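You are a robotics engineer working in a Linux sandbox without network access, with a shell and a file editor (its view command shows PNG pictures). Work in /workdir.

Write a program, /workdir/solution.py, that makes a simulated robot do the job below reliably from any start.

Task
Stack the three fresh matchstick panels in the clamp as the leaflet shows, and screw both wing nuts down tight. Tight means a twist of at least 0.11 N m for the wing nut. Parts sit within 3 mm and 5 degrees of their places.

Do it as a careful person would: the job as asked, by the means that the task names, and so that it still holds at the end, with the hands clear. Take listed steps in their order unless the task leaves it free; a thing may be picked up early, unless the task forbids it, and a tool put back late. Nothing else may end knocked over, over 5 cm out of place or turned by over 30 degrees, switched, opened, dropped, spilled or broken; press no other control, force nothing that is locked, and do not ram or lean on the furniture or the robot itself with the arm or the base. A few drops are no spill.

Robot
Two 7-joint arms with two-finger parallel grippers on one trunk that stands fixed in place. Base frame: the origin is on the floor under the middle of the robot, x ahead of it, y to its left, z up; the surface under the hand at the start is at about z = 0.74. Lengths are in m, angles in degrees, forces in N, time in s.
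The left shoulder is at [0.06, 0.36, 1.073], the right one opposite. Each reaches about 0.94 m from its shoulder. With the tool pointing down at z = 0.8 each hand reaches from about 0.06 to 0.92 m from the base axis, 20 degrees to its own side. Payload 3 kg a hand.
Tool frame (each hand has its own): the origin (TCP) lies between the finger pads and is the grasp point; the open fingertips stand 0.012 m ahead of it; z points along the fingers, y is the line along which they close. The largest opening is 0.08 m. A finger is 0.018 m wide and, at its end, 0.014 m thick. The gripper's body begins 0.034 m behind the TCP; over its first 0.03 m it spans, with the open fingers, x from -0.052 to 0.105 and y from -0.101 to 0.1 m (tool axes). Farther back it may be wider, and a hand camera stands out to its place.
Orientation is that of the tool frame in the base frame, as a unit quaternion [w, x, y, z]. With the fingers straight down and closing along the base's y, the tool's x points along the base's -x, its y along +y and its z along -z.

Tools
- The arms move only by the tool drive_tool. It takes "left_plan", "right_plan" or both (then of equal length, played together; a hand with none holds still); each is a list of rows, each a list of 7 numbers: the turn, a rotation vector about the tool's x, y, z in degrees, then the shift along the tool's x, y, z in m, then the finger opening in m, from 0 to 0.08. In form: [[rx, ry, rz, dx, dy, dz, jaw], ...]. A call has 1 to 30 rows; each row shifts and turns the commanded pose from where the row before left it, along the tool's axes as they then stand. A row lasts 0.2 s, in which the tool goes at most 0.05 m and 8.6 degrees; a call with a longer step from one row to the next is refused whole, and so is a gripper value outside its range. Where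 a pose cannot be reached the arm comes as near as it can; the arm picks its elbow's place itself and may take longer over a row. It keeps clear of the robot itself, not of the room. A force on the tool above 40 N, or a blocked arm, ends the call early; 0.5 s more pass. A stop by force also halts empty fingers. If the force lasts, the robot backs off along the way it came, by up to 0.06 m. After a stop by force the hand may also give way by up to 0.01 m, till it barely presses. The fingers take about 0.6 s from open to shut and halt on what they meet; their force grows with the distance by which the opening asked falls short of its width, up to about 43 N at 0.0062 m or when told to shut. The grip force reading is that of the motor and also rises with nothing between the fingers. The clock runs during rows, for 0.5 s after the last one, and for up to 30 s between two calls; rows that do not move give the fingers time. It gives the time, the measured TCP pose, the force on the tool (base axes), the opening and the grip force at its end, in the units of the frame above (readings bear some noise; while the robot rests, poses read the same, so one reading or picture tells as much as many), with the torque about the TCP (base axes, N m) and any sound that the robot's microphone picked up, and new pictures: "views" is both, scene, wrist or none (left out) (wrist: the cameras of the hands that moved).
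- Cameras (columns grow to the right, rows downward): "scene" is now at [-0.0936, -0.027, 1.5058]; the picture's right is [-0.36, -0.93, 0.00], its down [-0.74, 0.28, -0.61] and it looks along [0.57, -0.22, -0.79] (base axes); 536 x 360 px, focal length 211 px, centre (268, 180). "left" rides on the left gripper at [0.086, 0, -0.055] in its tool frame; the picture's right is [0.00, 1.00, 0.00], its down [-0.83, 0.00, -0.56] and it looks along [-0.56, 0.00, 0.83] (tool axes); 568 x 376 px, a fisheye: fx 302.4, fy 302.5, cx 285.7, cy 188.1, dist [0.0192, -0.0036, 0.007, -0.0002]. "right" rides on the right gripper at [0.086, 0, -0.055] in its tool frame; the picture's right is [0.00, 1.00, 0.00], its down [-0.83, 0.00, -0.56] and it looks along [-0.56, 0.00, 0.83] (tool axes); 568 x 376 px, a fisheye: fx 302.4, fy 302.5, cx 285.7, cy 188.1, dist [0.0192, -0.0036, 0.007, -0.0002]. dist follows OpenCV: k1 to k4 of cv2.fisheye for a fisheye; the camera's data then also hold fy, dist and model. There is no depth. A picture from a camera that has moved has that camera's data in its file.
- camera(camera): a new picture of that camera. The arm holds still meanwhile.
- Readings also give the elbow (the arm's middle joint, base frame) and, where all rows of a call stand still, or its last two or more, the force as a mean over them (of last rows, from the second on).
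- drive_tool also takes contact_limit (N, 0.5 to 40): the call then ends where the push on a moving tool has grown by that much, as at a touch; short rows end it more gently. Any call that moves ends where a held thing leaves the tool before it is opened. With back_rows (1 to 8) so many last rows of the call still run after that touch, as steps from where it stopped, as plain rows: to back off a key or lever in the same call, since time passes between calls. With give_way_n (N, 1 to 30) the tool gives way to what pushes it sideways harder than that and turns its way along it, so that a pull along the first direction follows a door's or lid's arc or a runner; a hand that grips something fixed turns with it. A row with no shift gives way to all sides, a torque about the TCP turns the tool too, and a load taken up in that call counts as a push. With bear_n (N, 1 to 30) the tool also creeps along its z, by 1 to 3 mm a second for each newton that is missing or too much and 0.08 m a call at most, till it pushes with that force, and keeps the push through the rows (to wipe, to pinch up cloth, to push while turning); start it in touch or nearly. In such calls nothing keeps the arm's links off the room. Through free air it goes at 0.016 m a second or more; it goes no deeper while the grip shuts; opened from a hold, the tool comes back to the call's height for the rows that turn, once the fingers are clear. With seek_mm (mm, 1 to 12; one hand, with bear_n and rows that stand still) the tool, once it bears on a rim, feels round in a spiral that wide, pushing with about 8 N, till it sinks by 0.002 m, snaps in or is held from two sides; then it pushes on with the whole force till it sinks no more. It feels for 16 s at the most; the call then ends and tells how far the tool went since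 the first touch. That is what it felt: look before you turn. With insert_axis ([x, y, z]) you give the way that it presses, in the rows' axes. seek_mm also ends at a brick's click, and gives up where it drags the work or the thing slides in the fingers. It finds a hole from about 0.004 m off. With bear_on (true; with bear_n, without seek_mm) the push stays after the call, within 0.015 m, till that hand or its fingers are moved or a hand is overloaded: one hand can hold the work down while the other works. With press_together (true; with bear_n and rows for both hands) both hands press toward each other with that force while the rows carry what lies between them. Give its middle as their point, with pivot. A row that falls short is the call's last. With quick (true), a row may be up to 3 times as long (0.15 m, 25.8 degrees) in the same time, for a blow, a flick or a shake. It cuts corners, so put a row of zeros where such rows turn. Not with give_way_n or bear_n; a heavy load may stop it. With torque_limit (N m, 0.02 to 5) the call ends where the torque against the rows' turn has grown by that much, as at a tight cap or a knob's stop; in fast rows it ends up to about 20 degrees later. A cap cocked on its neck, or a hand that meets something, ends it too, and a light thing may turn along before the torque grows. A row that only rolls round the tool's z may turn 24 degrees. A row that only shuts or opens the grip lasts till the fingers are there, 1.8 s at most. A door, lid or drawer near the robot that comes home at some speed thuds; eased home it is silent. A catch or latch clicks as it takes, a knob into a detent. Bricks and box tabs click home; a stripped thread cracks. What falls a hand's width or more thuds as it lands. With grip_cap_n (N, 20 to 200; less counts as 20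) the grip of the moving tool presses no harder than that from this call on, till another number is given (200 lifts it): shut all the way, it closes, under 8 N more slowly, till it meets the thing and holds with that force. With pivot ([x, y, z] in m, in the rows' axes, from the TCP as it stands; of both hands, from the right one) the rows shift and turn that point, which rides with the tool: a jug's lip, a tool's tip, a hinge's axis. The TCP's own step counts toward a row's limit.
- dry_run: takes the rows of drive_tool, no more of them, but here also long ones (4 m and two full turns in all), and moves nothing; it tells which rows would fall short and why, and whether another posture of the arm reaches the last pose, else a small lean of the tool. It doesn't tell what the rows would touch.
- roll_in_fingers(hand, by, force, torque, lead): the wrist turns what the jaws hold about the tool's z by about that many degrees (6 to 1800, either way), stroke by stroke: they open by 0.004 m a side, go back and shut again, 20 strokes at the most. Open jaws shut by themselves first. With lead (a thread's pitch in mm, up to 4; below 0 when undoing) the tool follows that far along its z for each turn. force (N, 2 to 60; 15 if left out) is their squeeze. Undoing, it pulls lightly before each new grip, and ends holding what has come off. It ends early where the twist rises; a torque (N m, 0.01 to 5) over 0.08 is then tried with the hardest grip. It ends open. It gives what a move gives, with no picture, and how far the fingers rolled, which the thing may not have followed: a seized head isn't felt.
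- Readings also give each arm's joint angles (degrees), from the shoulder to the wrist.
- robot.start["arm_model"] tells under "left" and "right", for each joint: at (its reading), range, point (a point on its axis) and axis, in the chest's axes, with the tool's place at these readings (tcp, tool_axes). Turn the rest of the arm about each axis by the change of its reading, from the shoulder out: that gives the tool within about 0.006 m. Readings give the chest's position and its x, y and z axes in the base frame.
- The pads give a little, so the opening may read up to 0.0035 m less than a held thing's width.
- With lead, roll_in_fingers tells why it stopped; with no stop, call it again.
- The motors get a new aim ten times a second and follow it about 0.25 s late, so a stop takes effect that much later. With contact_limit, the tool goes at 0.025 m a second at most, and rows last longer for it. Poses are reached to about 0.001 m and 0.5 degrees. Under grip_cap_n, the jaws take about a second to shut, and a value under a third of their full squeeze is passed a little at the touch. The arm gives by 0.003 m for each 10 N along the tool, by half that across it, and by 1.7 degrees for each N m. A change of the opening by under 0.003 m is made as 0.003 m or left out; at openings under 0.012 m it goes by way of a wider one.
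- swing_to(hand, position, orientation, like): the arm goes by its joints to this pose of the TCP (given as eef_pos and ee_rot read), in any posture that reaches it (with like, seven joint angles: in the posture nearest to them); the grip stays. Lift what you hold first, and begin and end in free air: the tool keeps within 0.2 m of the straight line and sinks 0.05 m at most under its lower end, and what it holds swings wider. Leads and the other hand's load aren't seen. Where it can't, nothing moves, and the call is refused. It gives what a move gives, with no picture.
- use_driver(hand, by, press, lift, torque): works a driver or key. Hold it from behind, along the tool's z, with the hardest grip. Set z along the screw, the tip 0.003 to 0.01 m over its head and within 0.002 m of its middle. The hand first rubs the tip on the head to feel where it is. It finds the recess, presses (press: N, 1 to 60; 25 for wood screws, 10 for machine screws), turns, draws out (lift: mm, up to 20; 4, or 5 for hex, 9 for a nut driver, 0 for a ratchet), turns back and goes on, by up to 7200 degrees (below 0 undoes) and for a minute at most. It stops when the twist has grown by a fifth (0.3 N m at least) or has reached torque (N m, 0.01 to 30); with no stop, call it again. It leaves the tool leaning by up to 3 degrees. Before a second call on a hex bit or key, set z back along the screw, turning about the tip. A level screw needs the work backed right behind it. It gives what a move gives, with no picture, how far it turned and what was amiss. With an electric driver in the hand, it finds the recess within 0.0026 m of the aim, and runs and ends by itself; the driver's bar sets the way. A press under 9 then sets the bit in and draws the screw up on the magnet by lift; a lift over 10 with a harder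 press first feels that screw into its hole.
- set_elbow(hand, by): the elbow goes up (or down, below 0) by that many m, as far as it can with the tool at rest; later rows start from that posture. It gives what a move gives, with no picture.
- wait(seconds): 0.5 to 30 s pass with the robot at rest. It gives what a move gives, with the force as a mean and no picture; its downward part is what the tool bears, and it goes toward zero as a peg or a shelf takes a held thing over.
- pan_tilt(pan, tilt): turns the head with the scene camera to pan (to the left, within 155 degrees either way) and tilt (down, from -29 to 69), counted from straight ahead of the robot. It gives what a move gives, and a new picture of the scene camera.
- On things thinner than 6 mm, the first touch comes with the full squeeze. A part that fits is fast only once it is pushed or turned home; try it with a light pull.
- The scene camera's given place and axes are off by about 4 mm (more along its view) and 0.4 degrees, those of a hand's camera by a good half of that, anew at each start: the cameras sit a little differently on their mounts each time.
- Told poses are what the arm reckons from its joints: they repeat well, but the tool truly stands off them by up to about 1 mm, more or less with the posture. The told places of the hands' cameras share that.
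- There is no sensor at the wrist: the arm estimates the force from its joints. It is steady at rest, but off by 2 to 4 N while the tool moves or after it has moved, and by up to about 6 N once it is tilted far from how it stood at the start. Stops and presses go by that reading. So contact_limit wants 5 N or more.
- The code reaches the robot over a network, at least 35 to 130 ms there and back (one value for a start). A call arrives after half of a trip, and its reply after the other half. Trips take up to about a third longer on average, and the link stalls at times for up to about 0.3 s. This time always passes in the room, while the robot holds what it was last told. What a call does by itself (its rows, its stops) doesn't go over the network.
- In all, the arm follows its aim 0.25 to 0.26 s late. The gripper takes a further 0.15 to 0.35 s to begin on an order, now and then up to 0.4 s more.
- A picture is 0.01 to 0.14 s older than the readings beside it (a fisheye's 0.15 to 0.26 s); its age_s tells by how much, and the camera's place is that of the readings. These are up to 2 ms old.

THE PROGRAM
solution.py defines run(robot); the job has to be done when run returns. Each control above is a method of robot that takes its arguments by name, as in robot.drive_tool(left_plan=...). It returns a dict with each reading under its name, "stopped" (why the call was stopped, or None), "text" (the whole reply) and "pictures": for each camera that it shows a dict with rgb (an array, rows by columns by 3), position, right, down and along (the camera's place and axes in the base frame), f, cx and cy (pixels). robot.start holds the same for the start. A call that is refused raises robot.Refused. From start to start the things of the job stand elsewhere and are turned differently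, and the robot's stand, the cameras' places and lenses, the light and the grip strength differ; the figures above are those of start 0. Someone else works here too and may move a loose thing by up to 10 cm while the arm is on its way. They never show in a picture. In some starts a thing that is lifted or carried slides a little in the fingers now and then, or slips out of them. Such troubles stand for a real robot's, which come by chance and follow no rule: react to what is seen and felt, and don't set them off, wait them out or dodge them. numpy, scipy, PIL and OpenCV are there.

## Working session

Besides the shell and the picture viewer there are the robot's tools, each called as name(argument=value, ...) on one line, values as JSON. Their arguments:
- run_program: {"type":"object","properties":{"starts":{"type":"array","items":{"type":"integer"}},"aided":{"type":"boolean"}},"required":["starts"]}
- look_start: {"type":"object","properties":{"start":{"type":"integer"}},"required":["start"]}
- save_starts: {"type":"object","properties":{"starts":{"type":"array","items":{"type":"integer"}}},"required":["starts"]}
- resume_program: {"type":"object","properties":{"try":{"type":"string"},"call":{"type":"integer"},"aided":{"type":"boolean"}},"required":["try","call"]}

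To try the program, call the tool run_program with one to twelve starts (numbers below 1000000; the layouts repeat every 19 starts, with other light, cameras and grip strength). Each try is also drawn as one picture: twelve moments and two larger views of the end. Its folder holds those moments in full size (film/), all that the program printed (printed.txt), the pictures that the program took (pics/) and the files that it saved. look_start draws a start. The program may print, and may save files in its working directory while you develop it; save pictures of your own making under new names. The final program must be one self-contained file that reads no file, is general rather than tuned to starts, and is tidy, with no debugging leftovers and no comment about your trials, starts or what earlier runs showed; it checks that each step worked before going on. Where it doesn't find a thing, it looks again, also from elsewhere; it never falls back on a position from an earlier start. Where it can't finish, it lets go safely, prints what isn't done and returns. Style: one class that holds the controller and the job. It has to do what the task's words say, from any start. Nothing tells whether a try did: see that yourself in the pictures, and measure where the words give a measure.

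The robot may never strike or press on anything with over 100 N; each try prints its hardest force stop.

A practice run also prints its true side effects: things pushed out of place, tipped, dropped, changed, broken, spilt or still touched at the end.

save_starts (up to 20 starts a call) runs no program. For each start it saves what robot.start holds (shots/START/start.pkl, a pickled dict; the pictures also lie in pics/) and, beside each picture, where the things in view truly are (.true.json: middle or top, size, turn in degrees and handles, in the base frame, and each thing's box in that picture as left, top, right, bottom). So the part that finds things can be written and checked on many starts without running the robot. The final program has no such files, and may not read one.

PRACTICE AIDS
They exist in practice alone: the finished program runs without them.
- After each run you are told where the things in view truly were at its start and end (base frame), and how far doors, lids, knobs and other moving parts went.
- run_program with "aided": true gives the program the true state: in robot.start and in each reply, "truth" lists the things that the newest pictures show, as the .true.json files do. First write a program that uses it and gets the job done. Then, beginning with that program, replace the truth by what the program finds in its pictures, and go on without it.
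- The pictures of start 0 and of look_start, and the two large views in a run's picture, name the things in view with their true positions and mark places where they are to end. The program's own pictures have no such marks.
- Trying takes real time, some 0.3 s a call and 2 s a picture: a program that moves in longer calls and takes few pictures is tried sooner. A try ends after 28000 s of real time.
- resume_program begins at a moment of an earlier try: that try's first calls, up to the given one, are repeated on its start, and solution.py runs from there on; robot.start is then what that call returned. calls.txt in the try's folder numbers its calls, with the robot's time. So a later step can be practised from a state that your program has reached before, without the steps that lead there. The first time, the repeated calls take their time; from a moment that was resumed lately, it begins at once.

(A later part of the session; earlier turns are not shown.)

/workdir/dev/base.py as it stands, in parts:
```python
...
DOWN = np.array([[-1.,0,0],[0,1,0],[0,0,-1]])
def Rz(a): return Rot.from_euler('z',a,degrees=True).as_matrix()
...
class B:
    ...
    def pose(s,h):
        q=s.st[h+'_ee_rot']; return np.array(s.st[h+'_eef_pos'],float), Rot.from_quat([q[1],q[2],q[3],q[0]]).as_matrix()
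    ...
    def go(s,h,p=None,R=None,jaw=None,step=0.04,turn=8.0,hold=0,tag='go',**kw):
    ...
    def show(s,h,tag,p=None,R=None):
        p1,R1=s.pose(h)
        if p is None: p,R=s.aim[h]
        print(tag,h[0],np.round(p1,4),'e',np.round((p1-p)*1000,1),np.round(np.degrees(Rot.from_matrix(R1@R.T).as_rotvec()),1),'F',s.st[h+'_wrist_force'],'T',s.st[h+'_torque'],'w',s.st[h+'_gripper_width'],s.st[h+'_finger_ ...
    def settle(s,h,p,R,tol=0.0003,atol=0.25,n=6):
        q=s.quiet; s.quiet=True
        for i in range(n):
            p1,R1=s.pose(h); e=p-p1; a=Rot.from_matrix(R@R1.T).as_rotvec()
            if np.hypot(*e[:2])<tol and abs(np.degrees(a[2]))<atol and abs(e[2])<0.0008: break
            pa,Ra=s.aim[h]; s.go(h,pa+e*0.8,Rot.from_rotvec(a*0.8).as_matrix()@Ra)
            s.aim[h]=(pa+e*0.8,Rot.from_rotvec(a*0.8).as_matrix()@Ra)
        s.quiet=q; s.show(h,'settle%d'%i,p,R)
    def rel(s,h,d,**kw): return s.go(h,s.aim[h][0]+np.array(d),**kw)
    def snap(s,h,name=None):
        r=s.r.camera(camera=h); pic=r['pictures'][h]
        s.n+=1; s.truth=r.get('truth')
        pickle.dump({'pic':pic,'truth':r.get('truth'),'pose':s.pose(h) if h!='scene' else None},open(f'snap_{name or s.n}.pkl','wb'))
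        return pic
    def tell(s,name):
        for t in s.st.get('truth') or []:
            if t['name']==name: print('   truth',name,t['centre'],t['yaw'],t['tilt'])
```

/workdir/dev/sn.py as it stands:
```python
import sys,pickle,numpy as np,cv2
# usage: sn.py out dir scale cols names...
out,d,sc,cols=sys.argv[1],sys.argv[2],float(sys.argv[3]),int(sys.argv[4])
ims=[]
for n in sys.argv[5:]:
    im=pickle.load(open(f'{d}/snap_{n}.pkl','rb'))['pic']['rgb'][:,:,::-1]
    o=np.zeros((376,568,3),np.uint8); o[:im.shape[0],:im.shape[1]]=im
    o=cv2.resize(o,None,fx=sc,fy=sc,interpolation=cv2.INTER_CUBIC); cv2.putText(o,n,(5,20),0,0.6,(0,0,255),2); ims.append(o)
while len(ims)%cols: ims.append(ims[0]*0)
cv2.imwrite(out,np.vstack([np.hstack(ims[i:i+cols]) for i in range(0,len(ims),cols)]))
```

run_program(starts=[0], aided=true)

```text
start 0: the program ran to its end; ended at 168 s after 151 calls; force stops 1, the hardest at 40 N; side effects: none; picture: runs/007_start0/film.png
truly, at the start (base frame, m): fresh panel middle [0.614, 0.065, 0.766], turned -90.0 degrees; caul middle [0.534, -0.41, 0.767], turned -90.0 degrees; fresh panel middle [0.524, 0.065, 0.766], turned -90.0 degrees; caul middle [0.444, -0.41, 0.767], turned -90.0 degrees; fresh panel middle [0.434, 0.065, 0.766], turned -90.0 degrees; clamp beam middle [0.609, -0.5, 0.761], turned -89.0 degrees; collar middle [0.636, -0.229, 0.757], turned 120.0 degrees; collar middle [0.706, -0.312, 0.745], turned 169.0 degrees; wing nut middle [0.345, -0.172, 0.748], turned 90.0 degrees; wing nut middle [0.378, -0.234, 0.762], turned 47.0 degrees; clamp bed middle [0.539, -0.17, 0.803], turned -90.0 degrees; clamp kit board middle [0.524, -0.17, 0.751], turned -90.0 degrees; clamp kit leaflet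 middle [0.834, -0.187, 0.873], turned -84.0 degrees
truly, at the end (base frame, m): fresh panel middle [0.539, -0.169, 0.809], turned -90.0 degrees; caul middle [0.539, -0.17, 0.8], turned -90.0 degrees; fresh panel middle [0.539, -0.17, 0.791], turned -90.0 degrees; caul middle [0.54, -0.17, 0.782], turned -90.0 degrees; clamp beam middle [0.54, -0.169, 0.821], turned -90.0 degrees; collar middle [0.636, -0.229, 0.757], turned 120.0 degrees; collar middle [0.706, -0.312, 0.745], turned 169.0 degrees; wing nut middle [0.345, -0.172, 0.748], turned 90.0 degrees; wing nut middle [0.378, -0.234, 0.762], turned 47.0 degrees; stain bottle middle [0.514, -0.732, 0.778], turned -90.0 degrees; burnisher middle [0.439, -0.732, 0.779], turned -90.0 degrees; rubbing cork middle [0.369, -0.732, 0.771], turned -90.0 degrees; beech block middle [0.634, -0.745, 0.754], turned -90.0 degrees; wax brush middle [0.519, -0.812, 0.785], turned -90.0 degrees; oil bottle middle [0.447, -0.812, 0.775], turned -90.0 degrees; clamp bed middle [0.539, -0.17, 0.803], turned -90.0 degrees
 j7 -76.3 t 142.9 
===== 5
go r [ 0.6079 -0.5129  0.8246] e [-1.2 -0.9 -0.9] [-0.1  0.1 -0.4] F [-0.7, -0.6, 3.6] T [-0.05, 0.02, -0.03] w 0.0654 0.1 j7 -119.9 t 144.7 
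STOP stopped in row 3 (right hand): the force on the tool passed its limit at 40 N (the readings are from after the stop); the commanded pose is now the measured one
go r [ 0.6073 -0.5134  0.7654] e [-1.8 -1.4 -0.1] [-0.   0.2 -0.4] F [1.3, -1.3, 1.6] T [0.07, 0.24, 0.06] w 0.0654 0.1 j7 -123.7 t 146.2 
settle5 r [ 0.6091 -0.5121  0.7655] e [-0.  -0.1  0. ] [-0.1  0.1  0.1] F [-1.0, -0.9, 2.6] T [-0.03, 0.03, 0.02] w 0.0654 0.0 j7 -123.8 t 150.1 
grip r [ 0.6091 -0.512   0.7655] e [-0.5  0.1 -0.2] [-0.3  0.1 -0. ] F [-0.9, -1.5, 2.4] T [0.05, 0.01, 0.01] w 0.0416 25.0 j7 -123.8 t 151.9 
go r [ 0.6089 -0.512   0.8899] e [-0.2 -0.  -0.1] [-0.4  0.2 -0. ] F [0.3, 0.0, 0.1] T [-0.08, 0.01, 0.07] w 0.0416 24.6 j7 -116.0 t 153.4 
go r [ 0.5384 -0.1818  0.8916] e [-0.6  0.2  0.1] [-0.2  0.1  0. ] F [1.3, -0.8, 1.8] T [-0.16, 0.12, 0.0] w 0.0416 25.0 j7 -73.1 t 155.8 
go r [ 0.5388 -0.1817  0.8716] e [-0.2  0.3  0.1] [-0.2  0.   0. ] F [-0.3, 0.9, 2.1] T [-0.26, 0.08, -0.05] w 0.0416 26.0 j7 -75.5 t 156.5 
settle1 r [ 0.5389 -0.1819  0.8714] e [-0.1  0.1 -0.1] [-0.2  0.1  0. ] F [0.9, 0.8, 2.1] T [-0.25, 0.15, -0.03] w 0.0416 24.7 j7 -75.5 t 157.3 
down r [ 0.539  -0.1818  0.8654] e [-0.2  0.4 -0.1] [-0.4  0.1  0.2] F [1.4, -0.2, 1.1] T [0.0, 0.22, -0.01] w 0.0416 24.8 j7 -75.9 t 158.4 
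down r [ 0.5392 -0.1818  0.86  ] e [0.  0.4 0.4] [-0.3 -0.   0.2] F [0.4, -2.3, 2.4] T [0.28, 0.08, 0.07] w 0.0416 24.6 j7 -76.2 t 159.4 
down r [ 0.539  -0.1822  0.8407] e [-0.2  0.  -0.4] [ 0.1 -0.1 -0. ] F [0.6, -0.6, -0.2] T [-0.12, 0.08, 0.05] w 0.0416 24.5 j7 -78.1 t 161.0 
down r [ 0.5392 -0.1817  0.8296] e [0.  0.5 0.2] [ 0.1 -0.1 -0. ] F [-1.2, -0.8, 2.2] T [0.03, -0.06, -0.16] w 0.0416 25.3 j7 -78.7 t 162.2 
down r [ 0.5394 -0.1818  0.8255] e [0.2 0.4 1.7] [ 0.1 -0.1 -0. ] F [1.4, -0.7, 5.1] T [-0.01, 0.23, 0.04] w 0.0416 25.0 j7 -78.9 t 163.1 
open r [ 0.539  -0.1822  0.8241] e [-0.2  0.   0.3] [ 0.1 -0.1 -0. ] F [0.4, -0.4, 1.8] T [-0.01, 0.17, 0.03] w 0.0516 0.1 j7 -79.0 t 164.4 
go r [ 0.5387 -0.1822  0.9233] e [-0.5  0.  -0.5] [-0.  -0.1  0.2] F [0.3, -1.4, 0.1] T [0.05, 0.11, 0.14] w 0.0516 0.1 j7 -72.3 t 165.6 
   truth clamp beam [0.54, -0.169, 0.821] -90.0 0
go r [ 0.4996 -0.4998  0.9997] e [-0.4  0.2 -0.3] [ 0.1 -0.1 -0. ] F [0.7, -0.3, 2.2] T [-0.08, 0.09, -0.03] w 0.0516 0.0 j7 -100.2 t 168.2
```

```bash
cd /workdir; grep -v -E '^go|^open' runs/007_start0/printed.txt | head -75 | sed -e 's/ T \[[^]]*\]//' -e 's/ j7.*//' | cut -c1-150; python3 dev/sn.py dev/a.png runs/007_start0 1 3 held0 over0 after0 held1 over1 after1 held5 over5 after5
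```

```text
===== 0
settle5 l [0.4346 0.0763 0.7757] e [ 0.6 -0.7  0.2] [0.  0.  0.2] F [-0.6, 1.7, 0.0] w 0.065 0.0
grip l [0.4345 0.0763 0.7756] e [ 0.4 -0.9 -0.1] [0.1 0.1 0. ] F [-0.6, 1.8, 0.3] w 0.041 22.6
settle5 l [ 0.5394 -0.1577  0.8714] e [ 0.4  0.3 -0.1] [ 0.3  0.  -0.2] F [0.8, 2.5, -0.2] w 0.041 22.4
down l [ 0.5396 -0.1578  0.8661] e [-0.  -0.4  0.7] [ 0.   0.1 -0.2] F [1.6, 1.8, 1.2] w 0.041 22.5
down l [ 0.5398 -0.1576  0.8593] e [ 0.2 -0.2  0.5] [ 0.   0.1 -0.2] F [1.6, 0.2, 1.9] w 0.041 22.7
down l [ 0.5396 -0.1574  0.8405] e [-0.  -0.  -0.5] [0.  0.1 0. ] F [0.6, 1.0, 0.2] w 0.041 22.8
down l [ 0.5396 -0.1574  0.8038] e [-0.  -0.  -0.2] [ 0.   0.1 -0.2] F [1.5, 1.2, 1.2] w 0.041 23.0
down l [ 0.5397 -0.1578  0.7866] e [ 0.1 -0.4 -0.1] [ 0.   0.1 -0.2] F [1.1, 0.9, 0.1] w 0.041 23.0
down l [ 0.5399 -0.1578  0.7837] e [ 0.3 -0.4  2.1] [ 0.   0.1 -0.2] F [-0.3, 2.5, 5.0] w 0.041 23.3
   truth fresh panel [0.614, 0.065, 0.766] -90.0 0
   truth fresh panel [0.524, 0.065, 0.766] -90.0 0
   truth fresh panel [0.54, -0.169, 0.774] -90.0 0
===== 1
settle2 r [ 0.4443 -0.422   0.7758] e [0.3 0.  0.3] [ 0.   0.  -0.1] F [0.1, -1.7, 2.3] w 0.065 0.0
grip r [ 0.4444 -0.4221  0.7758] e [-0.2  0.1  0.2] [-0.1 -0.1 -0.2] F [-0.4, -2.2, 5.3] w 0.0414 24.3
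settle4 r [ 0.5392 -0.182   0.8707] e [ 0.2  0.  -0.8] [ 0.   0.  -0.1] F [-1.1, -0.5, -0.3] w 0.0414 24.2
down r [ 0.5392 -0.1822  0.8666] e [ 0.   0.1 -0. ] [ 0.1 -0.  -0.2] F [-1.0, -0.1, 2.2] w 0.0414 24.1
down r [ 0.5392 -0.1822  0.8593] e [ 0.   0.1 -0.2] [ 0.1 -0.  -0.2] F [-0.5, -0.5, 1.9] w 0.0414 24.6
down r [ 0.5392 -0.1819  0.8409] e [ 0.   0.4 -0.8] [ 0.3  0.  -0.2] F [1.1, 0.0, 2.4] w 0.0414 24.0
down r [ 0.539  -0.1826  0.8116] e [-0.2 -0.3 -0.2] [ 0.1 -0.  -0.2] F [-0.1, -1.7, 2.4] w 0.0414 24.8
down r [ 0.5389 -0.1822  0.7941] e [-0.3  0.1 -0.1] [ 0.1 -0.  -0.2] F [1.2, -2.2, 1.6] w 0.0414 23.9
down r [ 0.5395 -0.182   0.7912] e [0.3 0.3 2.1] [ 0.1 -0.  -0.2] F [0.3, -2.2, 6.8] w 0.0414 24.4
   truth caul [0.534, -0.41, 0.767] -90.0 0
   truth caul [0.54, -0.17, 0.782] -90.0 0
===== 2
settle1 l [0.5239 0.0771 0.7754] e [-0.1  0.1 -0.1] [-0.2  0.2 -0.2] F [2.0, -0.3, 0.5] w 0.065 0.0
grip l [0.5239 0.0771 0.7754] e [ 0.1  0.6 -0.2] [-0.   0.2 -0.3] F [2.1, -0.3, 0.5] w 0.0412 23.1
settle1 l [ 0.539  -0.1581  0.871 ] e [ 0.  -0.1 -0.5] [-0.1 -0.1 -0. ] F [0.9, 0.8, -0.6] w 0.0412 23.3
down l [ 0.5391 -0.1574  0.8655] e [ 0.2  0.3 -0.5] [-0.3 -0.1 -0. ] F [1.1, 2.3, 2.7] w 0.0412 23.5
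down l [ 0.5389 -0.1576  0.8597] e [-0.   0.1 -0.3] [-0.3 -0.1 -0. ] F [1.7, 2.0, 1.0] w 0.0412 23.7
down l [ 0.539  -0.1577  0.842 ] e [ 0.1 -0.   0.2] [-0.3 -0.1 -0. ] F [0.4, 0.1, 1.6] w 0.0412 23.1
down l [ 0.5388 -0.1579  0.8206] e [-0.1 -0.2 -0.2] [-0.3 -0.1 -0. ] F [0.4, 1.3, 0.9] w 0.0412 23.4
down l [ 0.5389 -0.1575  0.8043] e [-0.   0.2  0.1] [-0.3 -0.1 -0. ] F [0.5, 1.7, 0.3] w 0.0412 23.0
down l [ 0.5389 -0.1578  0.8008] e [-0.  -0.1  1.9] [-0.4 -0.1  0. ] F [0.8, 0.6, 5.0] w 0.0412 23.7
   truth fresh panel [0.614, 0.065, 0.766] -90.0 0
   truth fresh panel [0.539, -0.17, 0.791] -90.0 0
   truth fresh panel [0.54, -0.169, 0.774] -90.0 0
===== 3
settle1 r [ 0.5339 -0.4221  0.7754] e [-0.1 -0.1 -0.1] [-0.2  0.   0. ] F [0.7, -0.9, 0.1] w 0.0654 0.1
grip r [ 0.5338 -0.4222  0.7752] e [-0.3 -0.5 -0.9] [-0.3  0.   0. ] F [0.6, -1.6, 0.6] w 0.0414 23.9
settle5 r [ 0.5393 -0.1821  0.8718] e [ 0.3 -0.1  0.3] [-0.2  0.   0.2] F [-0.7, -0.7, 2.6] w 0.0414 23.9
down r [ 0.5392 -0.182   0.8652] e [ 0.2 -0.4 -0.3] [ 0.   0.1 -0.2] F [-0.1, -0.7, 4.1] w 0.0414 23.4
down r [ 0.5392 -0.1815  0.8598] e [ 0.2  0.1 -0. ] [ 0.1 -0.  -0.2] F [0.6, -2.7, 1.3] w 0.0414 24.2
down r [ 0.5391 -0.1819  0.8406] e [ 0.1 -0.3 -0.9] [ 0.   0.1 -0.2] F [0.4, -2.4, 1.0] w 0.0414 23.7
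down r [ 0.5395 -0.1821  0.8288] e [ 0.5 -0.5 -0.6] [ 0.   0.1 -0.2] F [1.6, -0.5, 2.6] w 0.0414 23.8
down r [ 0.5389 -0.1814  0.8114] e [-0.1  0.2 -0.7] [ 0.   0.1 -0.2] F [1.1, -2.6, 2.0] w 0.0414 23.8
down r [ 0.5393 -0.1816  0.808 ] e [0.3 0.  0.8] [ 0.1 -0.  -0.2] F [1.9, -1.6, 4.5] w 0.0414 23.8
   truth caul [0.539, -0.17, 0.8] -90.0 0
   truth caul [0.54, -0.17, 0.782] -90.0 0
===== 4
settle2 l [0.6141 0.077  0.7752] e [ 0.1  0.  -0.3] [ 0.2  0.1 -0. ] F [0.2, 1.8, 0.4] w 0.065 0.0
grip l [0.6141 0.077  0.7753] e [ 0.4 -0.1  0.2] [ 0.1 -0.2 -0.1] F [0.2, 1.7, -0.5] w 0.0412 24.0
settle1 l [ 0.5388 -0.1578  0.871 ] e [-0.2  0.2 -0.5] [-0.   0.3 -0.1] F [2.2, 0.9, 0.4] w 0.0412 23.2
down l [ 0.5388 -0.1579  0.866 ] e [ 0.4 -0.1  1. ] [-0.1 -0.1 -0.1] F [0.7, 1.0, 0.5] w 0.0412 23.2
down l [ 0.5387 -0.158   0.8596] e [ 0.3 -0.2  1.1] [-0.1 -0.1 -0.1] F [0.5, 2.1, 1.2] w 0.0412 23.7
down l [ 0.5389 -0.1576  0.8415] e [0.5 0.2 1.1] [-0.1 -0.1 -0.1] F [1.2, 1.0, 0.9] w 0.0412 23.9
down l [ 0.5389 -0.1575  0.8384] e [0.5 0.3 1. ] [-0.1 -0.1 -0.1] F [1.8, 1.3, 1.6] w 0.0412 23.5
down l [ 0.5388 -0.1573  0.8211] e [0.4 0.5 0.6] [-0.1 -0.1 -0.1] F [1.7, 2.5, 1.5] w 0.0412 23.6
down l [ 0.5391 -0.1576  0.8178] e [0.7 0.2 1.9] [-0.  -0.2 -0. ] F [0.5, 2.6, 2.5] w 0.0412 23.6
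   truth fresh panel [0.539, -0.169, 0.809] -90.0 0
   truth fresh panel [0.539, -0.17, 0.791] -90.0 0
   truth fresh panel [0.54, -0.169, 0.774] -90.0 0
===== 5
STOP stopped in row 3 (right hand): the force on the tool passed its limit at 40 N (the readings are from after the stop); the commanded pose is now t
settle5 r [ 0.6091 -0.5121  0.7655] e [-0.  -0.1  0. ] [-0.1  0.1  0.1] F [-1.0, -0.9, 2.6] w 0.0654 0.0
grip r [ 0.6091 -0.512   0.7655] e [-0.5  0.1 -0.2] [-0.3  0.1 -0. ] F [-0.9, -1.5, 2.4] w 0.0416 25.0
settle1 r [ 0.5389 -0.1819  0.8714] e [-0.1  0.1 -0.1] [-0.2  0.1  0. ] F [0.9, 0.8, 2.1] w 0.0416 24.7
down r [ 0.539  -0.1818  0.8654] e [-0.2  0.4 -0.1] [-0.4  0.1  0.2] F [1.4, -0.2, 1.1] w 0.0416 24.8
down r [ 0.5392 -0.1818  0.86  ] e [0.  0.4 0.4] [-0.3 -0.   0.2] F [0.4, -2.3, 2.4] w 0.0416 24.6
down r [ 0.539  -0.1822  0.8407] e [-0.2  0.  -0.4] [ 0.1 -0.1 -0. ] F [0.6, -0.6, -0.2] w 0.0416 24.5
down r [ 0.5392 -0.1817  0.8296] e [0.  0.5 0.2] [ 0.1 -0.1 -0. ] F [-1.2, -0.8, 2.2] w 0.0416 25.3
down r [ 0.5394 -0.1818  0.8255] e [0.2 0.4 1.7] [ 0.1 -0.1 -0. ] F [1.4, -0.7, 5.1] w 0.0416 25.0
   truth clamp beam [0.54, -0.169, 0.821] -90.0 0
```

View /workdir/dev/a.png

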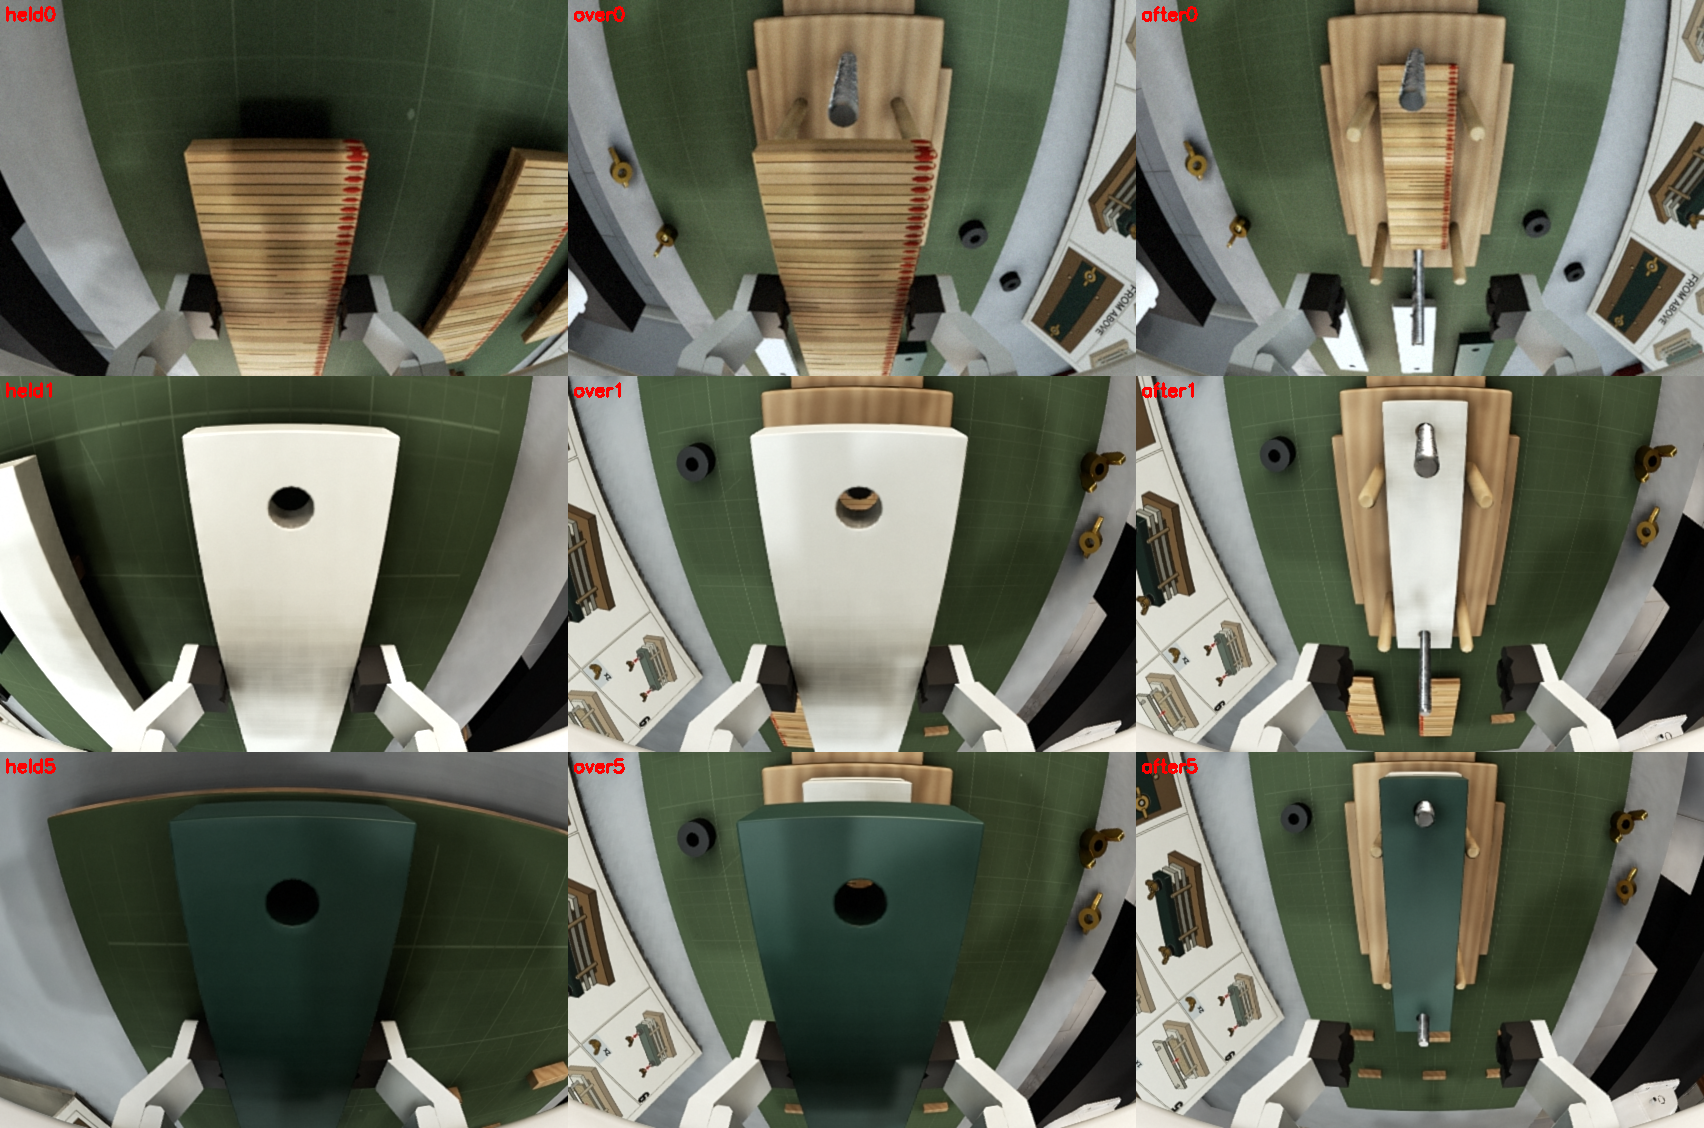

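```bash
cd /workdir; cat > dev/e6.py <<'E'
def run(robot):
    b=B(robot)
    bed=np.array([0.5393,-0.1697]); h='right'
    for k,(c,sy) in enumerate([([0.636,-0.229,0.752],-1),([0.706,-0.312,0.74],1)]):
        print('=====',k)
        R=DOWN; off=np.array([0,0,0.0145])
        g=np.array(c)+off
        b.go(h,[g[0],g[1],0.93],R,jaw=0.04); b.go(h,g+[0,0,0.02]); b.snap(h,f'pre{k}'); b.go(h,g,step=0.005,contact_limit=8); b.settle(h,g,R)
        b.go(h,jaw=0.0,grip_cap_n=25,tag='grip')
        b.go(h,[g[0],g[1],0.89]); b.snap(h,f'held{k}')
        top=np.array([bed[0],bed[1]+sy*0.072,0.858])+off
        b.go(h,top+[0,0,0.02],R); b.go(h,top); b.settle(h,top,R); b.snap(h,f'over{k}')
        goal=0.8305+0.0145
        for zz in (top[2]-0.012,goal-0.003):
            b.rel(h,[0,0,zz-b.pose(h)[0][2]],step=0.004,contact_limit=8,tag='down')
            if b.st['stopped']: break
        b.go(h,jaw=0.035,tag='open'); b.rel(h,[0,0,0.04]); b.snap(h,f'after{k}'); b.tell('collar')
    R=Rz(47)@DOWN; g=np.array([0.378,-0.234,0.752+0.0145])
    b.go(h,[g[0],g[1],0.92],R,jaw=0.04); b.go(h,g+[0,0,0.03]); b.snap(h,'npre'); b.go(h,g,step=0.005,contact_limit=8); b.settle(h,g,R)
    b.go(h,jaw=0.0,grip_cap_n=25,tag='grip'); b.go(h,[g[0],g[1],0.90]); b.snap(h,'nheld'); b.tell('wing nut')
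    R=Rz(170)@DOWN
    top=np.array([bed[0],bed[1]-0.072,0.858+0.0145])
    b.go(h,top+[0,0,0.02],R); b.go(h,top); b.settle(h,top,R); b.snap(h,'nover'); b.tell('wing nut')
E
cat dev/base.py dev/e6.py > solution.py
```

```text
(no output)
```

resume_program(try="007_start0", call=151, aided=true)

```text
start 0: the program ran to its end; ended at 242 s after 74 calls; force stops 5, the hardest at 47 N; side effects: clamp nut is still touched; picture: runs/008_start0/film.png
truly, at the start (base frame, m): fresh panel middle [0.614, 0.065, 0.766], turned -90.0 degrees; caul middle [0.534, -0.41, 0.767], turned -90.0 degrees; fresh panel middle [0.524, 0.065, 0.766], turned -90.0 degrees; caul middle [0.444, -0.41, 0.767], turned -90.0 degrees; fresh panel middle [0.434, 0.065, 0.766], turned -90.0 degrees; clamp beam middle [0.609, -0.5, 0.761], turned -89.0 degrees; collar middle [0.636, -0.229, 0.757], turned 120.0 degrees; collar middle [0.706, -0.312, 0.745], turned 169.0 degrees; wing nut middle [0.345, -0.172, 0.748], turned 90.0 degrees; wing nut middle [0.378, -0.234, 0.762], turned 47.0 degrees; clamp bed middle [0.539, -0.17, 0.803], turned -90.0 degrees; clamp kit board middle [0.524, -0.17, 0.751], turned -90.0 degrees; clamp kit leaflet middle [0.834, -0.187, 0.873], turned -84.0 degrees
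truly, at the end (base frame, m): fresh panel middle [0.538, -0.171, 0.809], turned -90.0 degrees; caul middle [0.538, -0.171, 0.8], turned -90.0 degrees; fresh panel middle [0.538, -0.171, 0.791], turned -90.0 degrees; caul middle [0.539, -0.171, 0.782], turned -90.0 degrees; fresh panel middle [0.539, -0.169, 0.774], turned -90.0 degrees; clamp beam middle [0.538, -0.171, 0.821], turned -90.0 degrees; collar middle [0.636, -0.229, 0.757], turned 120.0 degrees; collar middle [0.539, -0.098, 0.836], turned 168.0 degrees; wing nut middle [0.345, -0.172, 0.748], turned 90.0 degrees; wing nut middle [0.54, -0.242, 0.868], turned 170.0 degrees; clamp bed middle [0.539, -0.17, 0.803], turned -90.0 degrees; clamp kit board middle [0.524, -0.17, 0.751], turned -90.0 degrees; clamp kit leaflet middle [0.834, -0.187, 0.873], turned -84.0 degrees
 0.3  0.1] F [-0.5, -2.9, 3.3] T [0.19, -0.01, 0.05] w 0.0206 25.1 j7 20.3 t 208.7 
settle5 r [ 0.5392 -0.0979  0.8721] e [-0.1 -0.2 -0.4] [0.  0.  0.1] F [0.6, -1.5, 2.5] T [0.02, 0.18, -0.05] w 0.0206 25.0 j7 20.5 t 213.4 
down r [ 0.5392 -0.098   0.8613] e [ 0.4 -0.7 -0.5] [-0.   0.3  0.3] F [0.2, -0.4, 1.8] T [0.07, 0.14, 0.07] w 0.0206 25.1 j7 19.8 t 214.7 
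STOP stopped in row 5 (right hand): the force on the tool changed by as much as was asked; the commanded pose now lies on the row's line, as far along as the tool got
down r [ 0.5392 -0.0975  0.8441] e [ 0.4 -0.2  1.6] [-0.   0.3  0.3] F [0.3, -1.4, 3.7] T [0.05, 0.21, 0.06] w 0.0206 25.3 j7 18.9 t 216.6 
open r [ 0.539  -0.0977  0.8431] e [-0.2 -0.2 -1. ] [0. 0. 0.] F [0.8, -1.0, 3.3] T [0.05, 0.19, 0.01] w 0.0348 0.1 j7 18.9 t 217.8 
go r [ 0.539  -0.0976  0.8831] e [-0.2 -0.1 -1. ] [0. 0. 0.] F [0.5, -2.0, -0.1] T [0.09, 0.05, -0.17] w 0.0348 0.1 j7 21.4 t 218.8 
   truth collar [0.636, -0.229, 0.757] 120.0 0
   truth collar [0.539, -0.098, 0.836] 168.0 180
go r [ 0.3768 -0.2338  0.9194] e [-1.2  0.2 -0.6] [-0.2  0.2  0. ] F [-0.9, -0.5, 3.4] T [0.01, -0.02, 0.0] w 0.0396 0.0 j7 -14.7 t 220.8 
go r [ 0.3773 -0.2333  0.7961] e [-0.7  0.7 -0.4] [-0.   0.1 -0.3] F [-0.5, -1.5, 2.4] T [-0.01, -0.02, 0.02] w 0.0396 0.0 j7 -39.9 t 222.1 
go r [ 0.3769 -0.2339  0.7662] e [-1.1  0.1 -0.3] [-0.   0.1 -0.3] F [0.5, -1.2, 3.0] T [0.08, 0.18, 0.04] w 0.0396 0.0 j7 -51.1 t 224.2 
settle5 r [ 0.3783 -0.2338  0.7672] e [0.3 0.2 0.7] [ 0.5 -0.2  0.2] F [-2.0, -1.6, 0.7] T [0.0, -0.05, 0.02] w 0.0396 0.0 j7 -52.2 t 228.9 
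grip r [ 0.3782 -0.234   0.7671] e [-0.6  0.2 -0.4] [ 0.1 -0.  -0.2] F [-2.0, -1.6, 0.8] T [-0.01, -0.04, 0.02] w 0.0172 24.0 j7 -52.3 t 230.7 
go r [ 0.3767 -0.2342  0.8997] e [-1.3 -0.2 -0.3] [-0.2 -0.  -0.2] F [0.6, -2.8, 1.9] T [0.2, 0.02, -0.09] w 0.0172 24.4 j7 -12.7 t 232.1 
   truth wing nut [0.345, -0.172, 0.748] 90.0 125
   truth wing nut [0.377, -0.234, 0.895] 47.0 0
go r [ 0.5388 -0.2417  0.8912] e [-0.5 -0.  -1.3] [-0.1  0.  -0.4] F [-0.7, -1.0, 0.9] T [0.01, -0.02, -0.04] w 0.0172 24.3 j7 -165.8 t 236.0 
go r [ 0.539  -0.2421  0.8714] e [-0.3 -0.4 -1.1] [-0.1  0.  -0.6] F [0.2, -0.7, 3.1] T [-0.07, 0.1, -0.07] w 0.0172 23.8 j7 -168.9 t 236.8 
settle5 r [ 0.5399 -0.2415  0.8726] e [0.6 0.2 0.1] [-0.1  0.   0. ] F [0.0, 0.2, 1.5] T [-0.11, -0.05, -0.01] w 0.0172 23.9 j7 -169.1 t 241.5 
   truth wing nut [0.345, -0.172, 0.748] 90.0 125
   truth wing nut [0.54, -0.242, 0.868] 170.0 0
```

```bash
cd /workdir; head -24 runs/008_start0/printed.txt | sed -e 's/ T \[[^]]*\]//' | cut -c1-170; python3 dev/sn.py dev/a.png runs/008_start0 1 3 pre0 held0 over0 pre1 held1 over1 npre nheld nover
```

```text
===== 0
go r [ 0.6358 -0.229   0.93  ] e [-0.2  0.   0. ] [-0.2  0.1 -0.2] F [-0.1, -2.0, 2.7] w 0.0396 0.2 j7 5.2 t 171.2 
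STOP stopped in row 4 (right hand): the force on the tool passed its limit at 40 N (the readings are from after the stop); the commanded pose is now the measured one
go r [ 0.6355 -0.2297  0.8044] e [-0.5 -0.7 17.9] [-0.1  0.5  0. ] F [1.5, -2.1, 4.2] w 0.0396 0.2 j7 -0.6 t 172.7 
STOP stopped in row 2 (right hand): the force on the tool changed by as much as was asked; the commanded pose now lies on the row's line, as far along as the tool got
go r [ 0.6358 -0.2302  0.8038] e [-0.2 -1.2 37.3] [0.  0.6 0.1] F [1.8, -2.3, 3.7] w 0.0396 0.0 j7 -0.6 t 173.9 
STOP stopped in row 1 (right hand): the force on the tool passed its limit at 47 N (the readings are from after the stop); the commanded pose is now the measured one
STOP stopped in row 1 (right hand): the force on the tool passed its limit at 40 N (the readings are from after the stop); the commanded pose is now the measured one
STOP stopped in row 1 (right hand): the force on the tool passed its limit at 45 N (the readings are from after the stop); the commanded pose is now the measured one
settle5 r [ 0.6383 -0.2276  0.778 ] e [ 2.3  1.4 11.5] [-0.1  1.4 -0.8] F [11.5, 3.7, 17.1] w 0.0396 0.1 j7 -0.4 t 179.4 
grip r [ 0.6376 -0.2276  0.7777] e [ 8.3  4.1 72.9] [-0.4 12.2 -2.1] F [8.9, 3.2, 18.3] w 0.0 12.4 j7 -0.5 t 181.8 
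go r [ 0.672  -0.226   0.9492] e [36.   3.  59.2] [-0.5  9.5 -1.2] F [1.3, -0.6, 2.0] w 0.0 12.5 j7 5.0 t 183.4 
go r [ 0.5763 -0.2366  0.9684] e [37.   5.1 75.9] [-0.2  9.4 -1.1] F [1.5, -1.6, 0.6] w 0.0 12.8 j7 9.4 t 184.7 
go r [ 0.5734 -0.2365  0.9486] e [34.1  5.2 76.1] [-0.2  9.6 -1.1] F [0.0, -0.8, 2.6] w 0.0 12.6 j7 8.8 t 185.5 
settle5 r [ 0.5394 -0.2417  0.8724] e [ 0.1 -0.  -0.1] [ 0.1 -0.1  0.2] F [0.8, -3.1, 1.6] w 0.0 13.1 j7 7.6 t 189.6 
STOP stopped in row 3 (right hand): the force on the tool changed by as much as was asked; the commanded pose now lies on the row's line, as far along as the tool got
down r [ 0.5384 -0.2413  0.8667] e [20.1  5.4 87. ] [-0.1  9.2 -1.2] F [1.8, -1.8, 3.5] w 0.0 13.1 j7 6.2 t 191.0 
open r [ 0.5384 -0.2413  0.8667] e [0. 0. 0.] [0. 0. 0.] F [2.1, -1.7, 2.2] w 0.035 0.0 j7 6.2 t 192.3 
go r [ 0.538  -0.2418  0.9066] e [-0.4 -0.5 -0.1] [-0.  -0.   0.1] F [-1.0, -0.8, -0.1] w 0.035 0.0 j7 10.0 t 193.3 
   truth collar [0.636, -0.229, 0.757] 120.0 0
   truth collar [0.706, -0.312, 0.745] 169.0 180
===== 1
go r [ 0.7066 -0.3118  0.9297] e [ 0.6  0.2 -0.3] [-0.3  0.3  0.3] F [0.2, -1.7, 1.7] w 0.04 0.0 j7 -4.8 t 195.0 
go r [ 0.7053 -0.3122  0.7744] e [-0.7 -0.2 -0.1] [-0.2  0.2  0.3] F [0.2, -1.7, 1.6] w 0.04 0.0 j7 -9.4 t 196.4 
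```

View /workdir/dev/a.png

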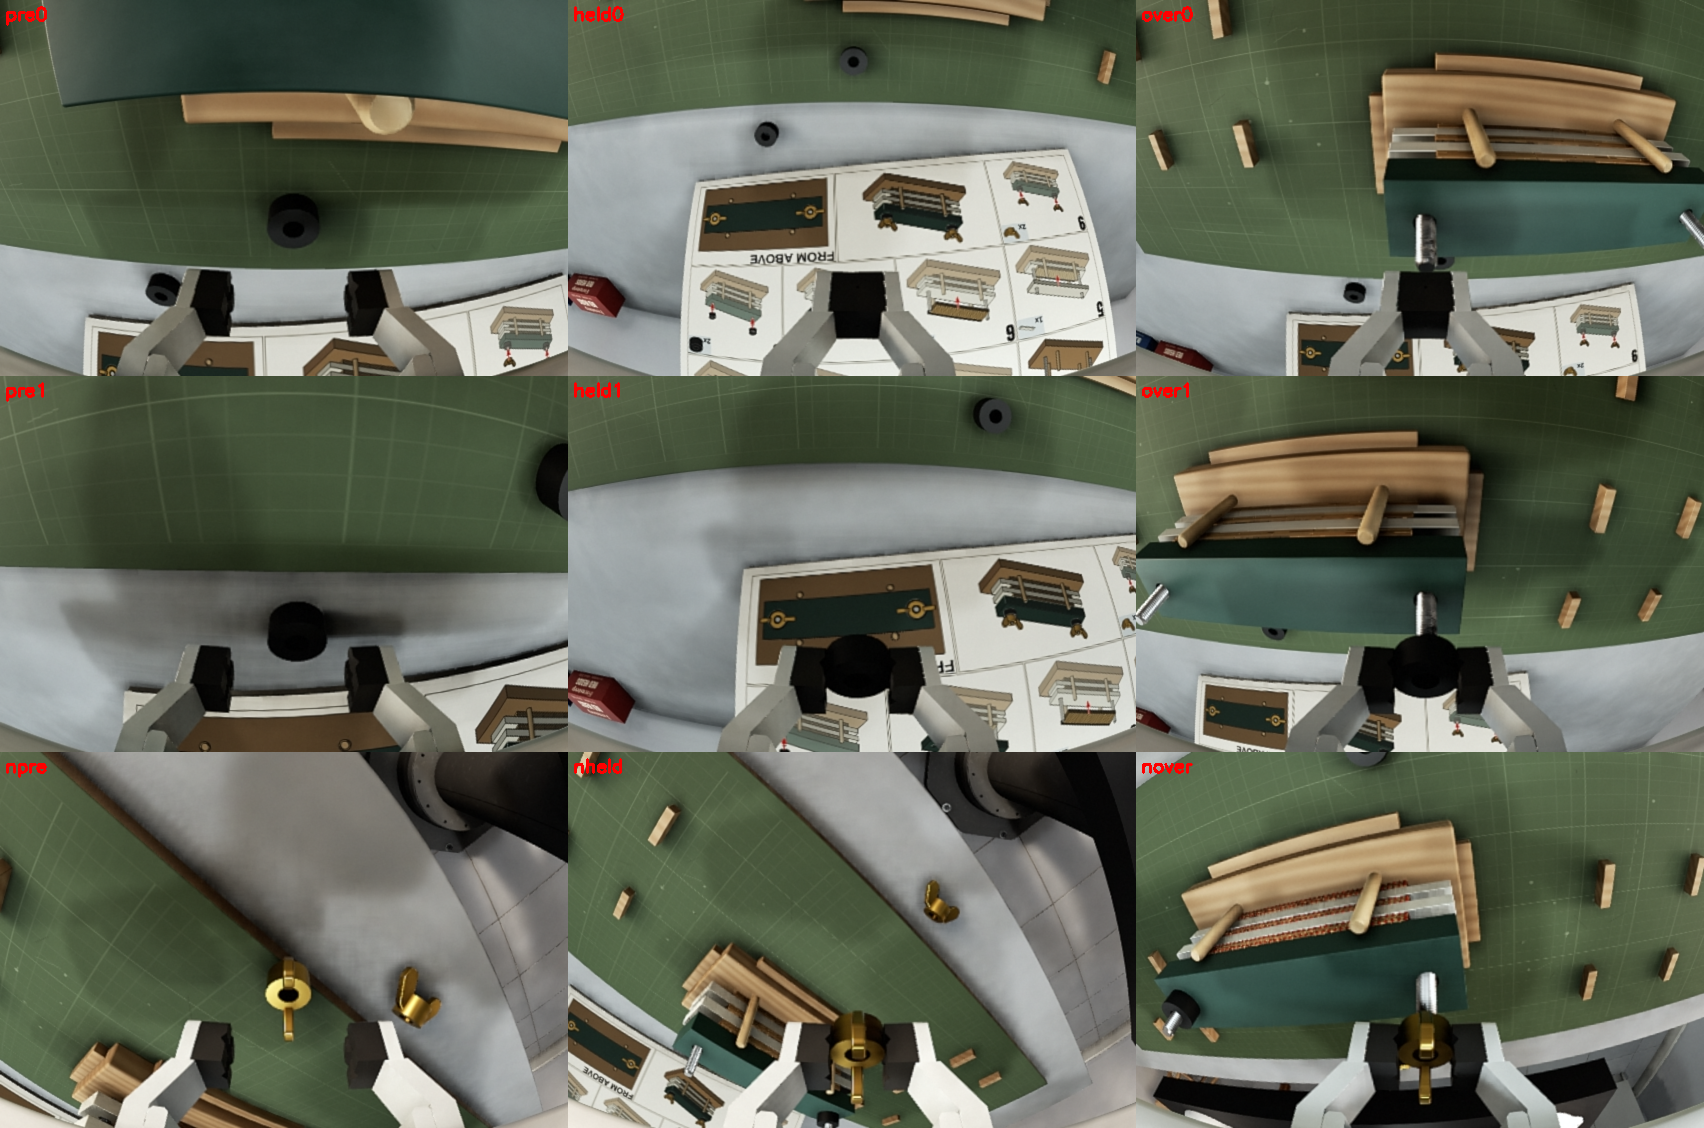

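```bash
cd /workdir; tail -2 runs/008_start0/calls.txt; cat > dev/e7.py <<'E'
def run(robot):
    b=B(robot); b.jaw['right']=0.0
    bed=np.array([0.5393,-0.1697]); h='right'
    R=Rz(180)@DOWN
    top=np.array([bed[0],bed[1]+0.072,0.858+0.0145])
    b.rel(h,[0,0,0.02]); b.go(h,top+[0,0,0.02],R); b.go(h,top); b.settle(h,top,R)
    for i in range(8):
        b.rel(h,[0,0,-0.001],tag='down')
        if b.st[h+'_wrist_force'][2]>7: break
    b.snap(h,'on'); b.tell('wing nut')
    for k in range(2):
        for i in range(3):
            b.st=robot.drive_tool(right_plan=[[0,0,20,0,0,0,0]]*3,bear_n=6,torque_limit=0.3); b.aim[h]=b.pose(h); b.show(h,'turn'); print(b.st['stopped'])
        print(b.st['text'].split('left_eef')[0][:400])
        b.snap(h,f't{k}'); b.tell('wing nut')
        b.go(h,jaw=0.056,tag='open'); b.snap(h,f'o{k}'); b.tell('wing nut')
        b.st=robot.drive_tool(right_plan=[[0,0,-22.5,0,0,0,0.056]]*8); b.aim[h]=b.pose(h); b.show(h,'back')
        b.go(h,jaw=0.0,tag='grip')
E
cat dev/base.py dev/e7.py > solution.py
```

```text
224 241.5 s drive_tool
225 241.6 s camera
```

resume_program(try="008_start0", call=225, aided=true)

```text
start 0: the program ran to its end; ended at 274 s after 30 calls; force stops 4, the hardest at 47 N; side effects: clamp nut is still touched; picture: runs/009_start0/film.png
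truly, at the start (base frame, m): fresh panel middle [0.614, 0.065, 0.766], turned -90.0 degrees; caul middle [0.534, -0.41, 0.767], turned -90.0 degrees; fresh panel middle [0.524, 0.065, 0.766], turned -90.0 degrees; caul middle [0.444, -0.41, 0.767], turned -90.0 degrees; fresh panel middle [0.434, 0.065, 0.766], turned -90.0 degrees; clamp beam middle [0.609, -0.5, 0.761], turned -89.0 degrees; collar middle [0.636, -0.229, 0.757], turned 120.0 degrees; collar middle [0.706, -0.312, 0.745], turned 169.0 degrees; wing nut middle [0.345, -0.172, 0.748], turned 90.0 degrees; wing nut middle [0.378, -0.234, 0.762], turned 47.0 degrees; clamp bed middle [0.539, -0.17, 0.803], turned -90.0 degrees; clamp kit board middle [0.524, -0.17, 0.751], turned -90.0 degrees; clamp kit leaflet middle [0.834, -0.187, 0.873], turned -84.0 degrees
truly, at the end (base frame, m): fresh panel middle [0.538, -0.171, 0.809], turned -90.0 degrees; caul middle [0.539, -0.171, 0.8], turned -90.0 degrees; fresh panel middle [0.538, -0.171, 0.791], turned -90.0 degrees; caul middle [0.539, -0.171, 0.782], turned -90.0 degrees; fresh panel middle [0.54, -0.169, 0.774], turned -90.0 degrees; clamp beam middle [0.538, -0.17, 0.821], turned -90.0 degrees; collar middle [0.636, -0.229, 0.757], turned 120.0 degrees; collar middle [0.54, -0.098, 0.836], turned 168.0 degrees; wing nut middle [0.345, -0.172, 0.748], turned 90.0 degrees; wing nut middle [0.539, -0.098, 0.857], turned 178.0 degrees; clamp bed middle [0.539, -0.17, 0.803], turned -90.0 degrees; clamp kit board middle [0.524, -0.17, 0.751], turned -90.0 degrees; clamp kit leaflet middle [0.834, -0.187, 0.873], turned -84.0 degrees
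 1.6] T [0.13, 0.13, -0.03] w 0.0172 23.9 j7 -165.8 t 250.8 
down r [ 0.539  -0.0977  0.8655] e [-0.9 -0.4  0.6] [ 0.   0.1 -0. ] F [1.5, -1.7, 1.8] T [0.07, 0.18, -0.04] w 0.0172 24.5 j7 -165.9 t 251.6 
down r [ 0.539  -0.0977  0.8652] e [-0.9 -0.4  1.3] [ 0.   0.1 -0. ] F [1.4, -0.8, 1.9] T [-0.05, 0.17, 0.03] w 0.0172 23.6 j7 -165.9 t 252.4 
   truth wing nut [0.345, -0.172, 0.748] 90.0 125
   truth wing nut [0.539, -0.098, 0.861] 180.0 0
turn r [ 0.539  -0.0977  0.8626] e [0. 0. 0.] [0. 0. 0.] F [-2.0, -4.1, 5.2] T [0.26, 0.1, -0.09] w 0.0172 24.6 j7 -110.5 t 253.8 
None
turn r [ 0.5388 -0.0977  0.8622] e [0. 0. 0.] [0. 0. 0.] F [-1.7, -1.2, 8.2] T [-0.03, 0.07, -0.04] w 0.0172 24.8 j7 -55.1 t 255.6 
None
turn r [ 0.5386 -0.0974  0.8619] e [0. 0. 0.] [0. 0. 0.] F [-2.7, 1.7, 4.5] T [0.02, 0.17, 0.03] w 0.0172 24.2 j7 -0.3 t 256.9 
None
clock: 256.9

   truth wing nut [0.345, -0.172, 0.748] 90.0 125
   truth wing nut [0.54, -0.098, 0.858] -1.0 0
open r [ 0.5385 -0.0974  0.8618] e [-0.1  0.  -0.1] [ 0.   0.  -0.5] F [-0.3, -1.5, 2.3] T [0.09, 0.02, 0.02] w 0.0562 0.1 j7 0.1 t 259.0 
   truth wing nut [0.345, -0.172, 0.748] 90.0 125
   truth wing nut [0.539, -0.098, 0.858] -1.0 0
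back r [ 0.5396 -0.0966  0.8607] e [0. 0. 0.] [0. 0. 0.] F [-1.4, -1.5, 2.6] T [0.13, -0.1, -0.07] w 0.0562 0.0 j7 -162.6 t 261.3 
grip r [ 0.5396 -0.097   0.8607] e [ 0.  -0.4  0. ] [ 0.1 -0.  -0.2] F [-0.2, -0.4, 3.5] T [-0.01, 0.02, -0.07] w 0.0172 25.0 j7 -162.4 t 263.6 
turn r [ 0.5393 -0.0973  0.8604] e [0. 0. 0.] [0. 0. 0.] F [-0.3, -2.9, 4.8] T [0.21, 0.14, -0.02] w 0.0172 25.1 j7 -106.1 t 265.2 
None
turn r [ 0.5388 -0.0974  0.8601] e [0. 0. 0.] [0. 0. 0.] F [-2.7, -1.9, 9.4] T [0.02, -0.07, 0.08] w 0.0172 24.8 j7 -50.8 t 266.5 
None
turn r [ 0.5385 -0.0973  0.8594] e [0. 0. 0.] [0. 0. 0.] F [-3.3, -2.7, 6.2] T [0.0, 0.32, -0.05] w 0.0172 24.6 j7 4.2 t 267.8 
None
clock: 267.8

   truth wing nut [0.345, -0.172, 0.748] 90.0 125
   truth wing nut [0.54, -0.098, 0.857] 178.0 0
open r [ 0.5385 -0.0973  0.8594] e [0. 0. 0.] [-0.1  0.  -0.1] F [1.1, -1.1, 3.5] T [-0.03, 0.26, -0.06] w 0.0562 0.0 j7 4.4 t 269.7 
   truth wing nut [0.345, -0.172, 0.748] 90.0 125
   truth wing nut [0.539, -0.098, 0.857] 178.0 0
back r [ 0.5395 -0.0976  0.8585] e [0. 0. 0.] [0. 0. 0.] F [0.9, -1.1, 0.7] T [0.06, 0.19, -0.01] w 0.0562 0.0 j7 -159.4 t 271.9 
grip r [ 0.5394 -0.0972  0.8585] e [-0.1  0.4  0. ] [-0.  -0.  -0.7] F [-0.3, -1.9, 1.8] T [0.1, 0.09, -0.02] w 0.0172 24.1 j7 -158.7 t 274.3
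```

```bash
cd /workdir; tail -1 runs/009_start0/calls.txt; cat > dev/e8.py <<'E'
def run(robot):
    b=B(robot); b.jaw['right']=0.0; h='right'
    def sh(t):
        p,R=b.pose(h); print(t,np.round(p,4),'yaw %.1f'%np.degrees(np.arctan2(-R[1,0],-R[0,0])),'F',b.st[h+'_wrist_force'],'T',b.st[h+'_torque'],b.st[h+'_gripper_width'],(b.st['stopped'] or '')[:200])
    for k in range(12):
        b.st=robot.drive_tool(right_plan=[[0,0,15,0,0,0.000052,0]]*12,torque_limit=0.15); b.aim[h]=b.pose(h); sh('turn')
        if b.st['stopped']: break
        b.go(h,jaw=0.056,tag='open'); b.tell('wing nut')
        b.st=robot.drive_tool(right_plan=[[0,0,-22.5,0,0,0,0.056]]*8); b.aim[h]=b.pose(h); sh('back')
        b.quiet=True; b.go(h,jaw=0.0,tag='grip')
    print(b.st['text'].split('left_eef')[0][:400])
    b.st=robot.wait(seconds=1); sh('wait')
    b.snap(h,'t'); b.tell('wing nut')
E
cat dev/base.py dev/e8.py > solution.py
```

```text
255 274.3 s drive_tool
```

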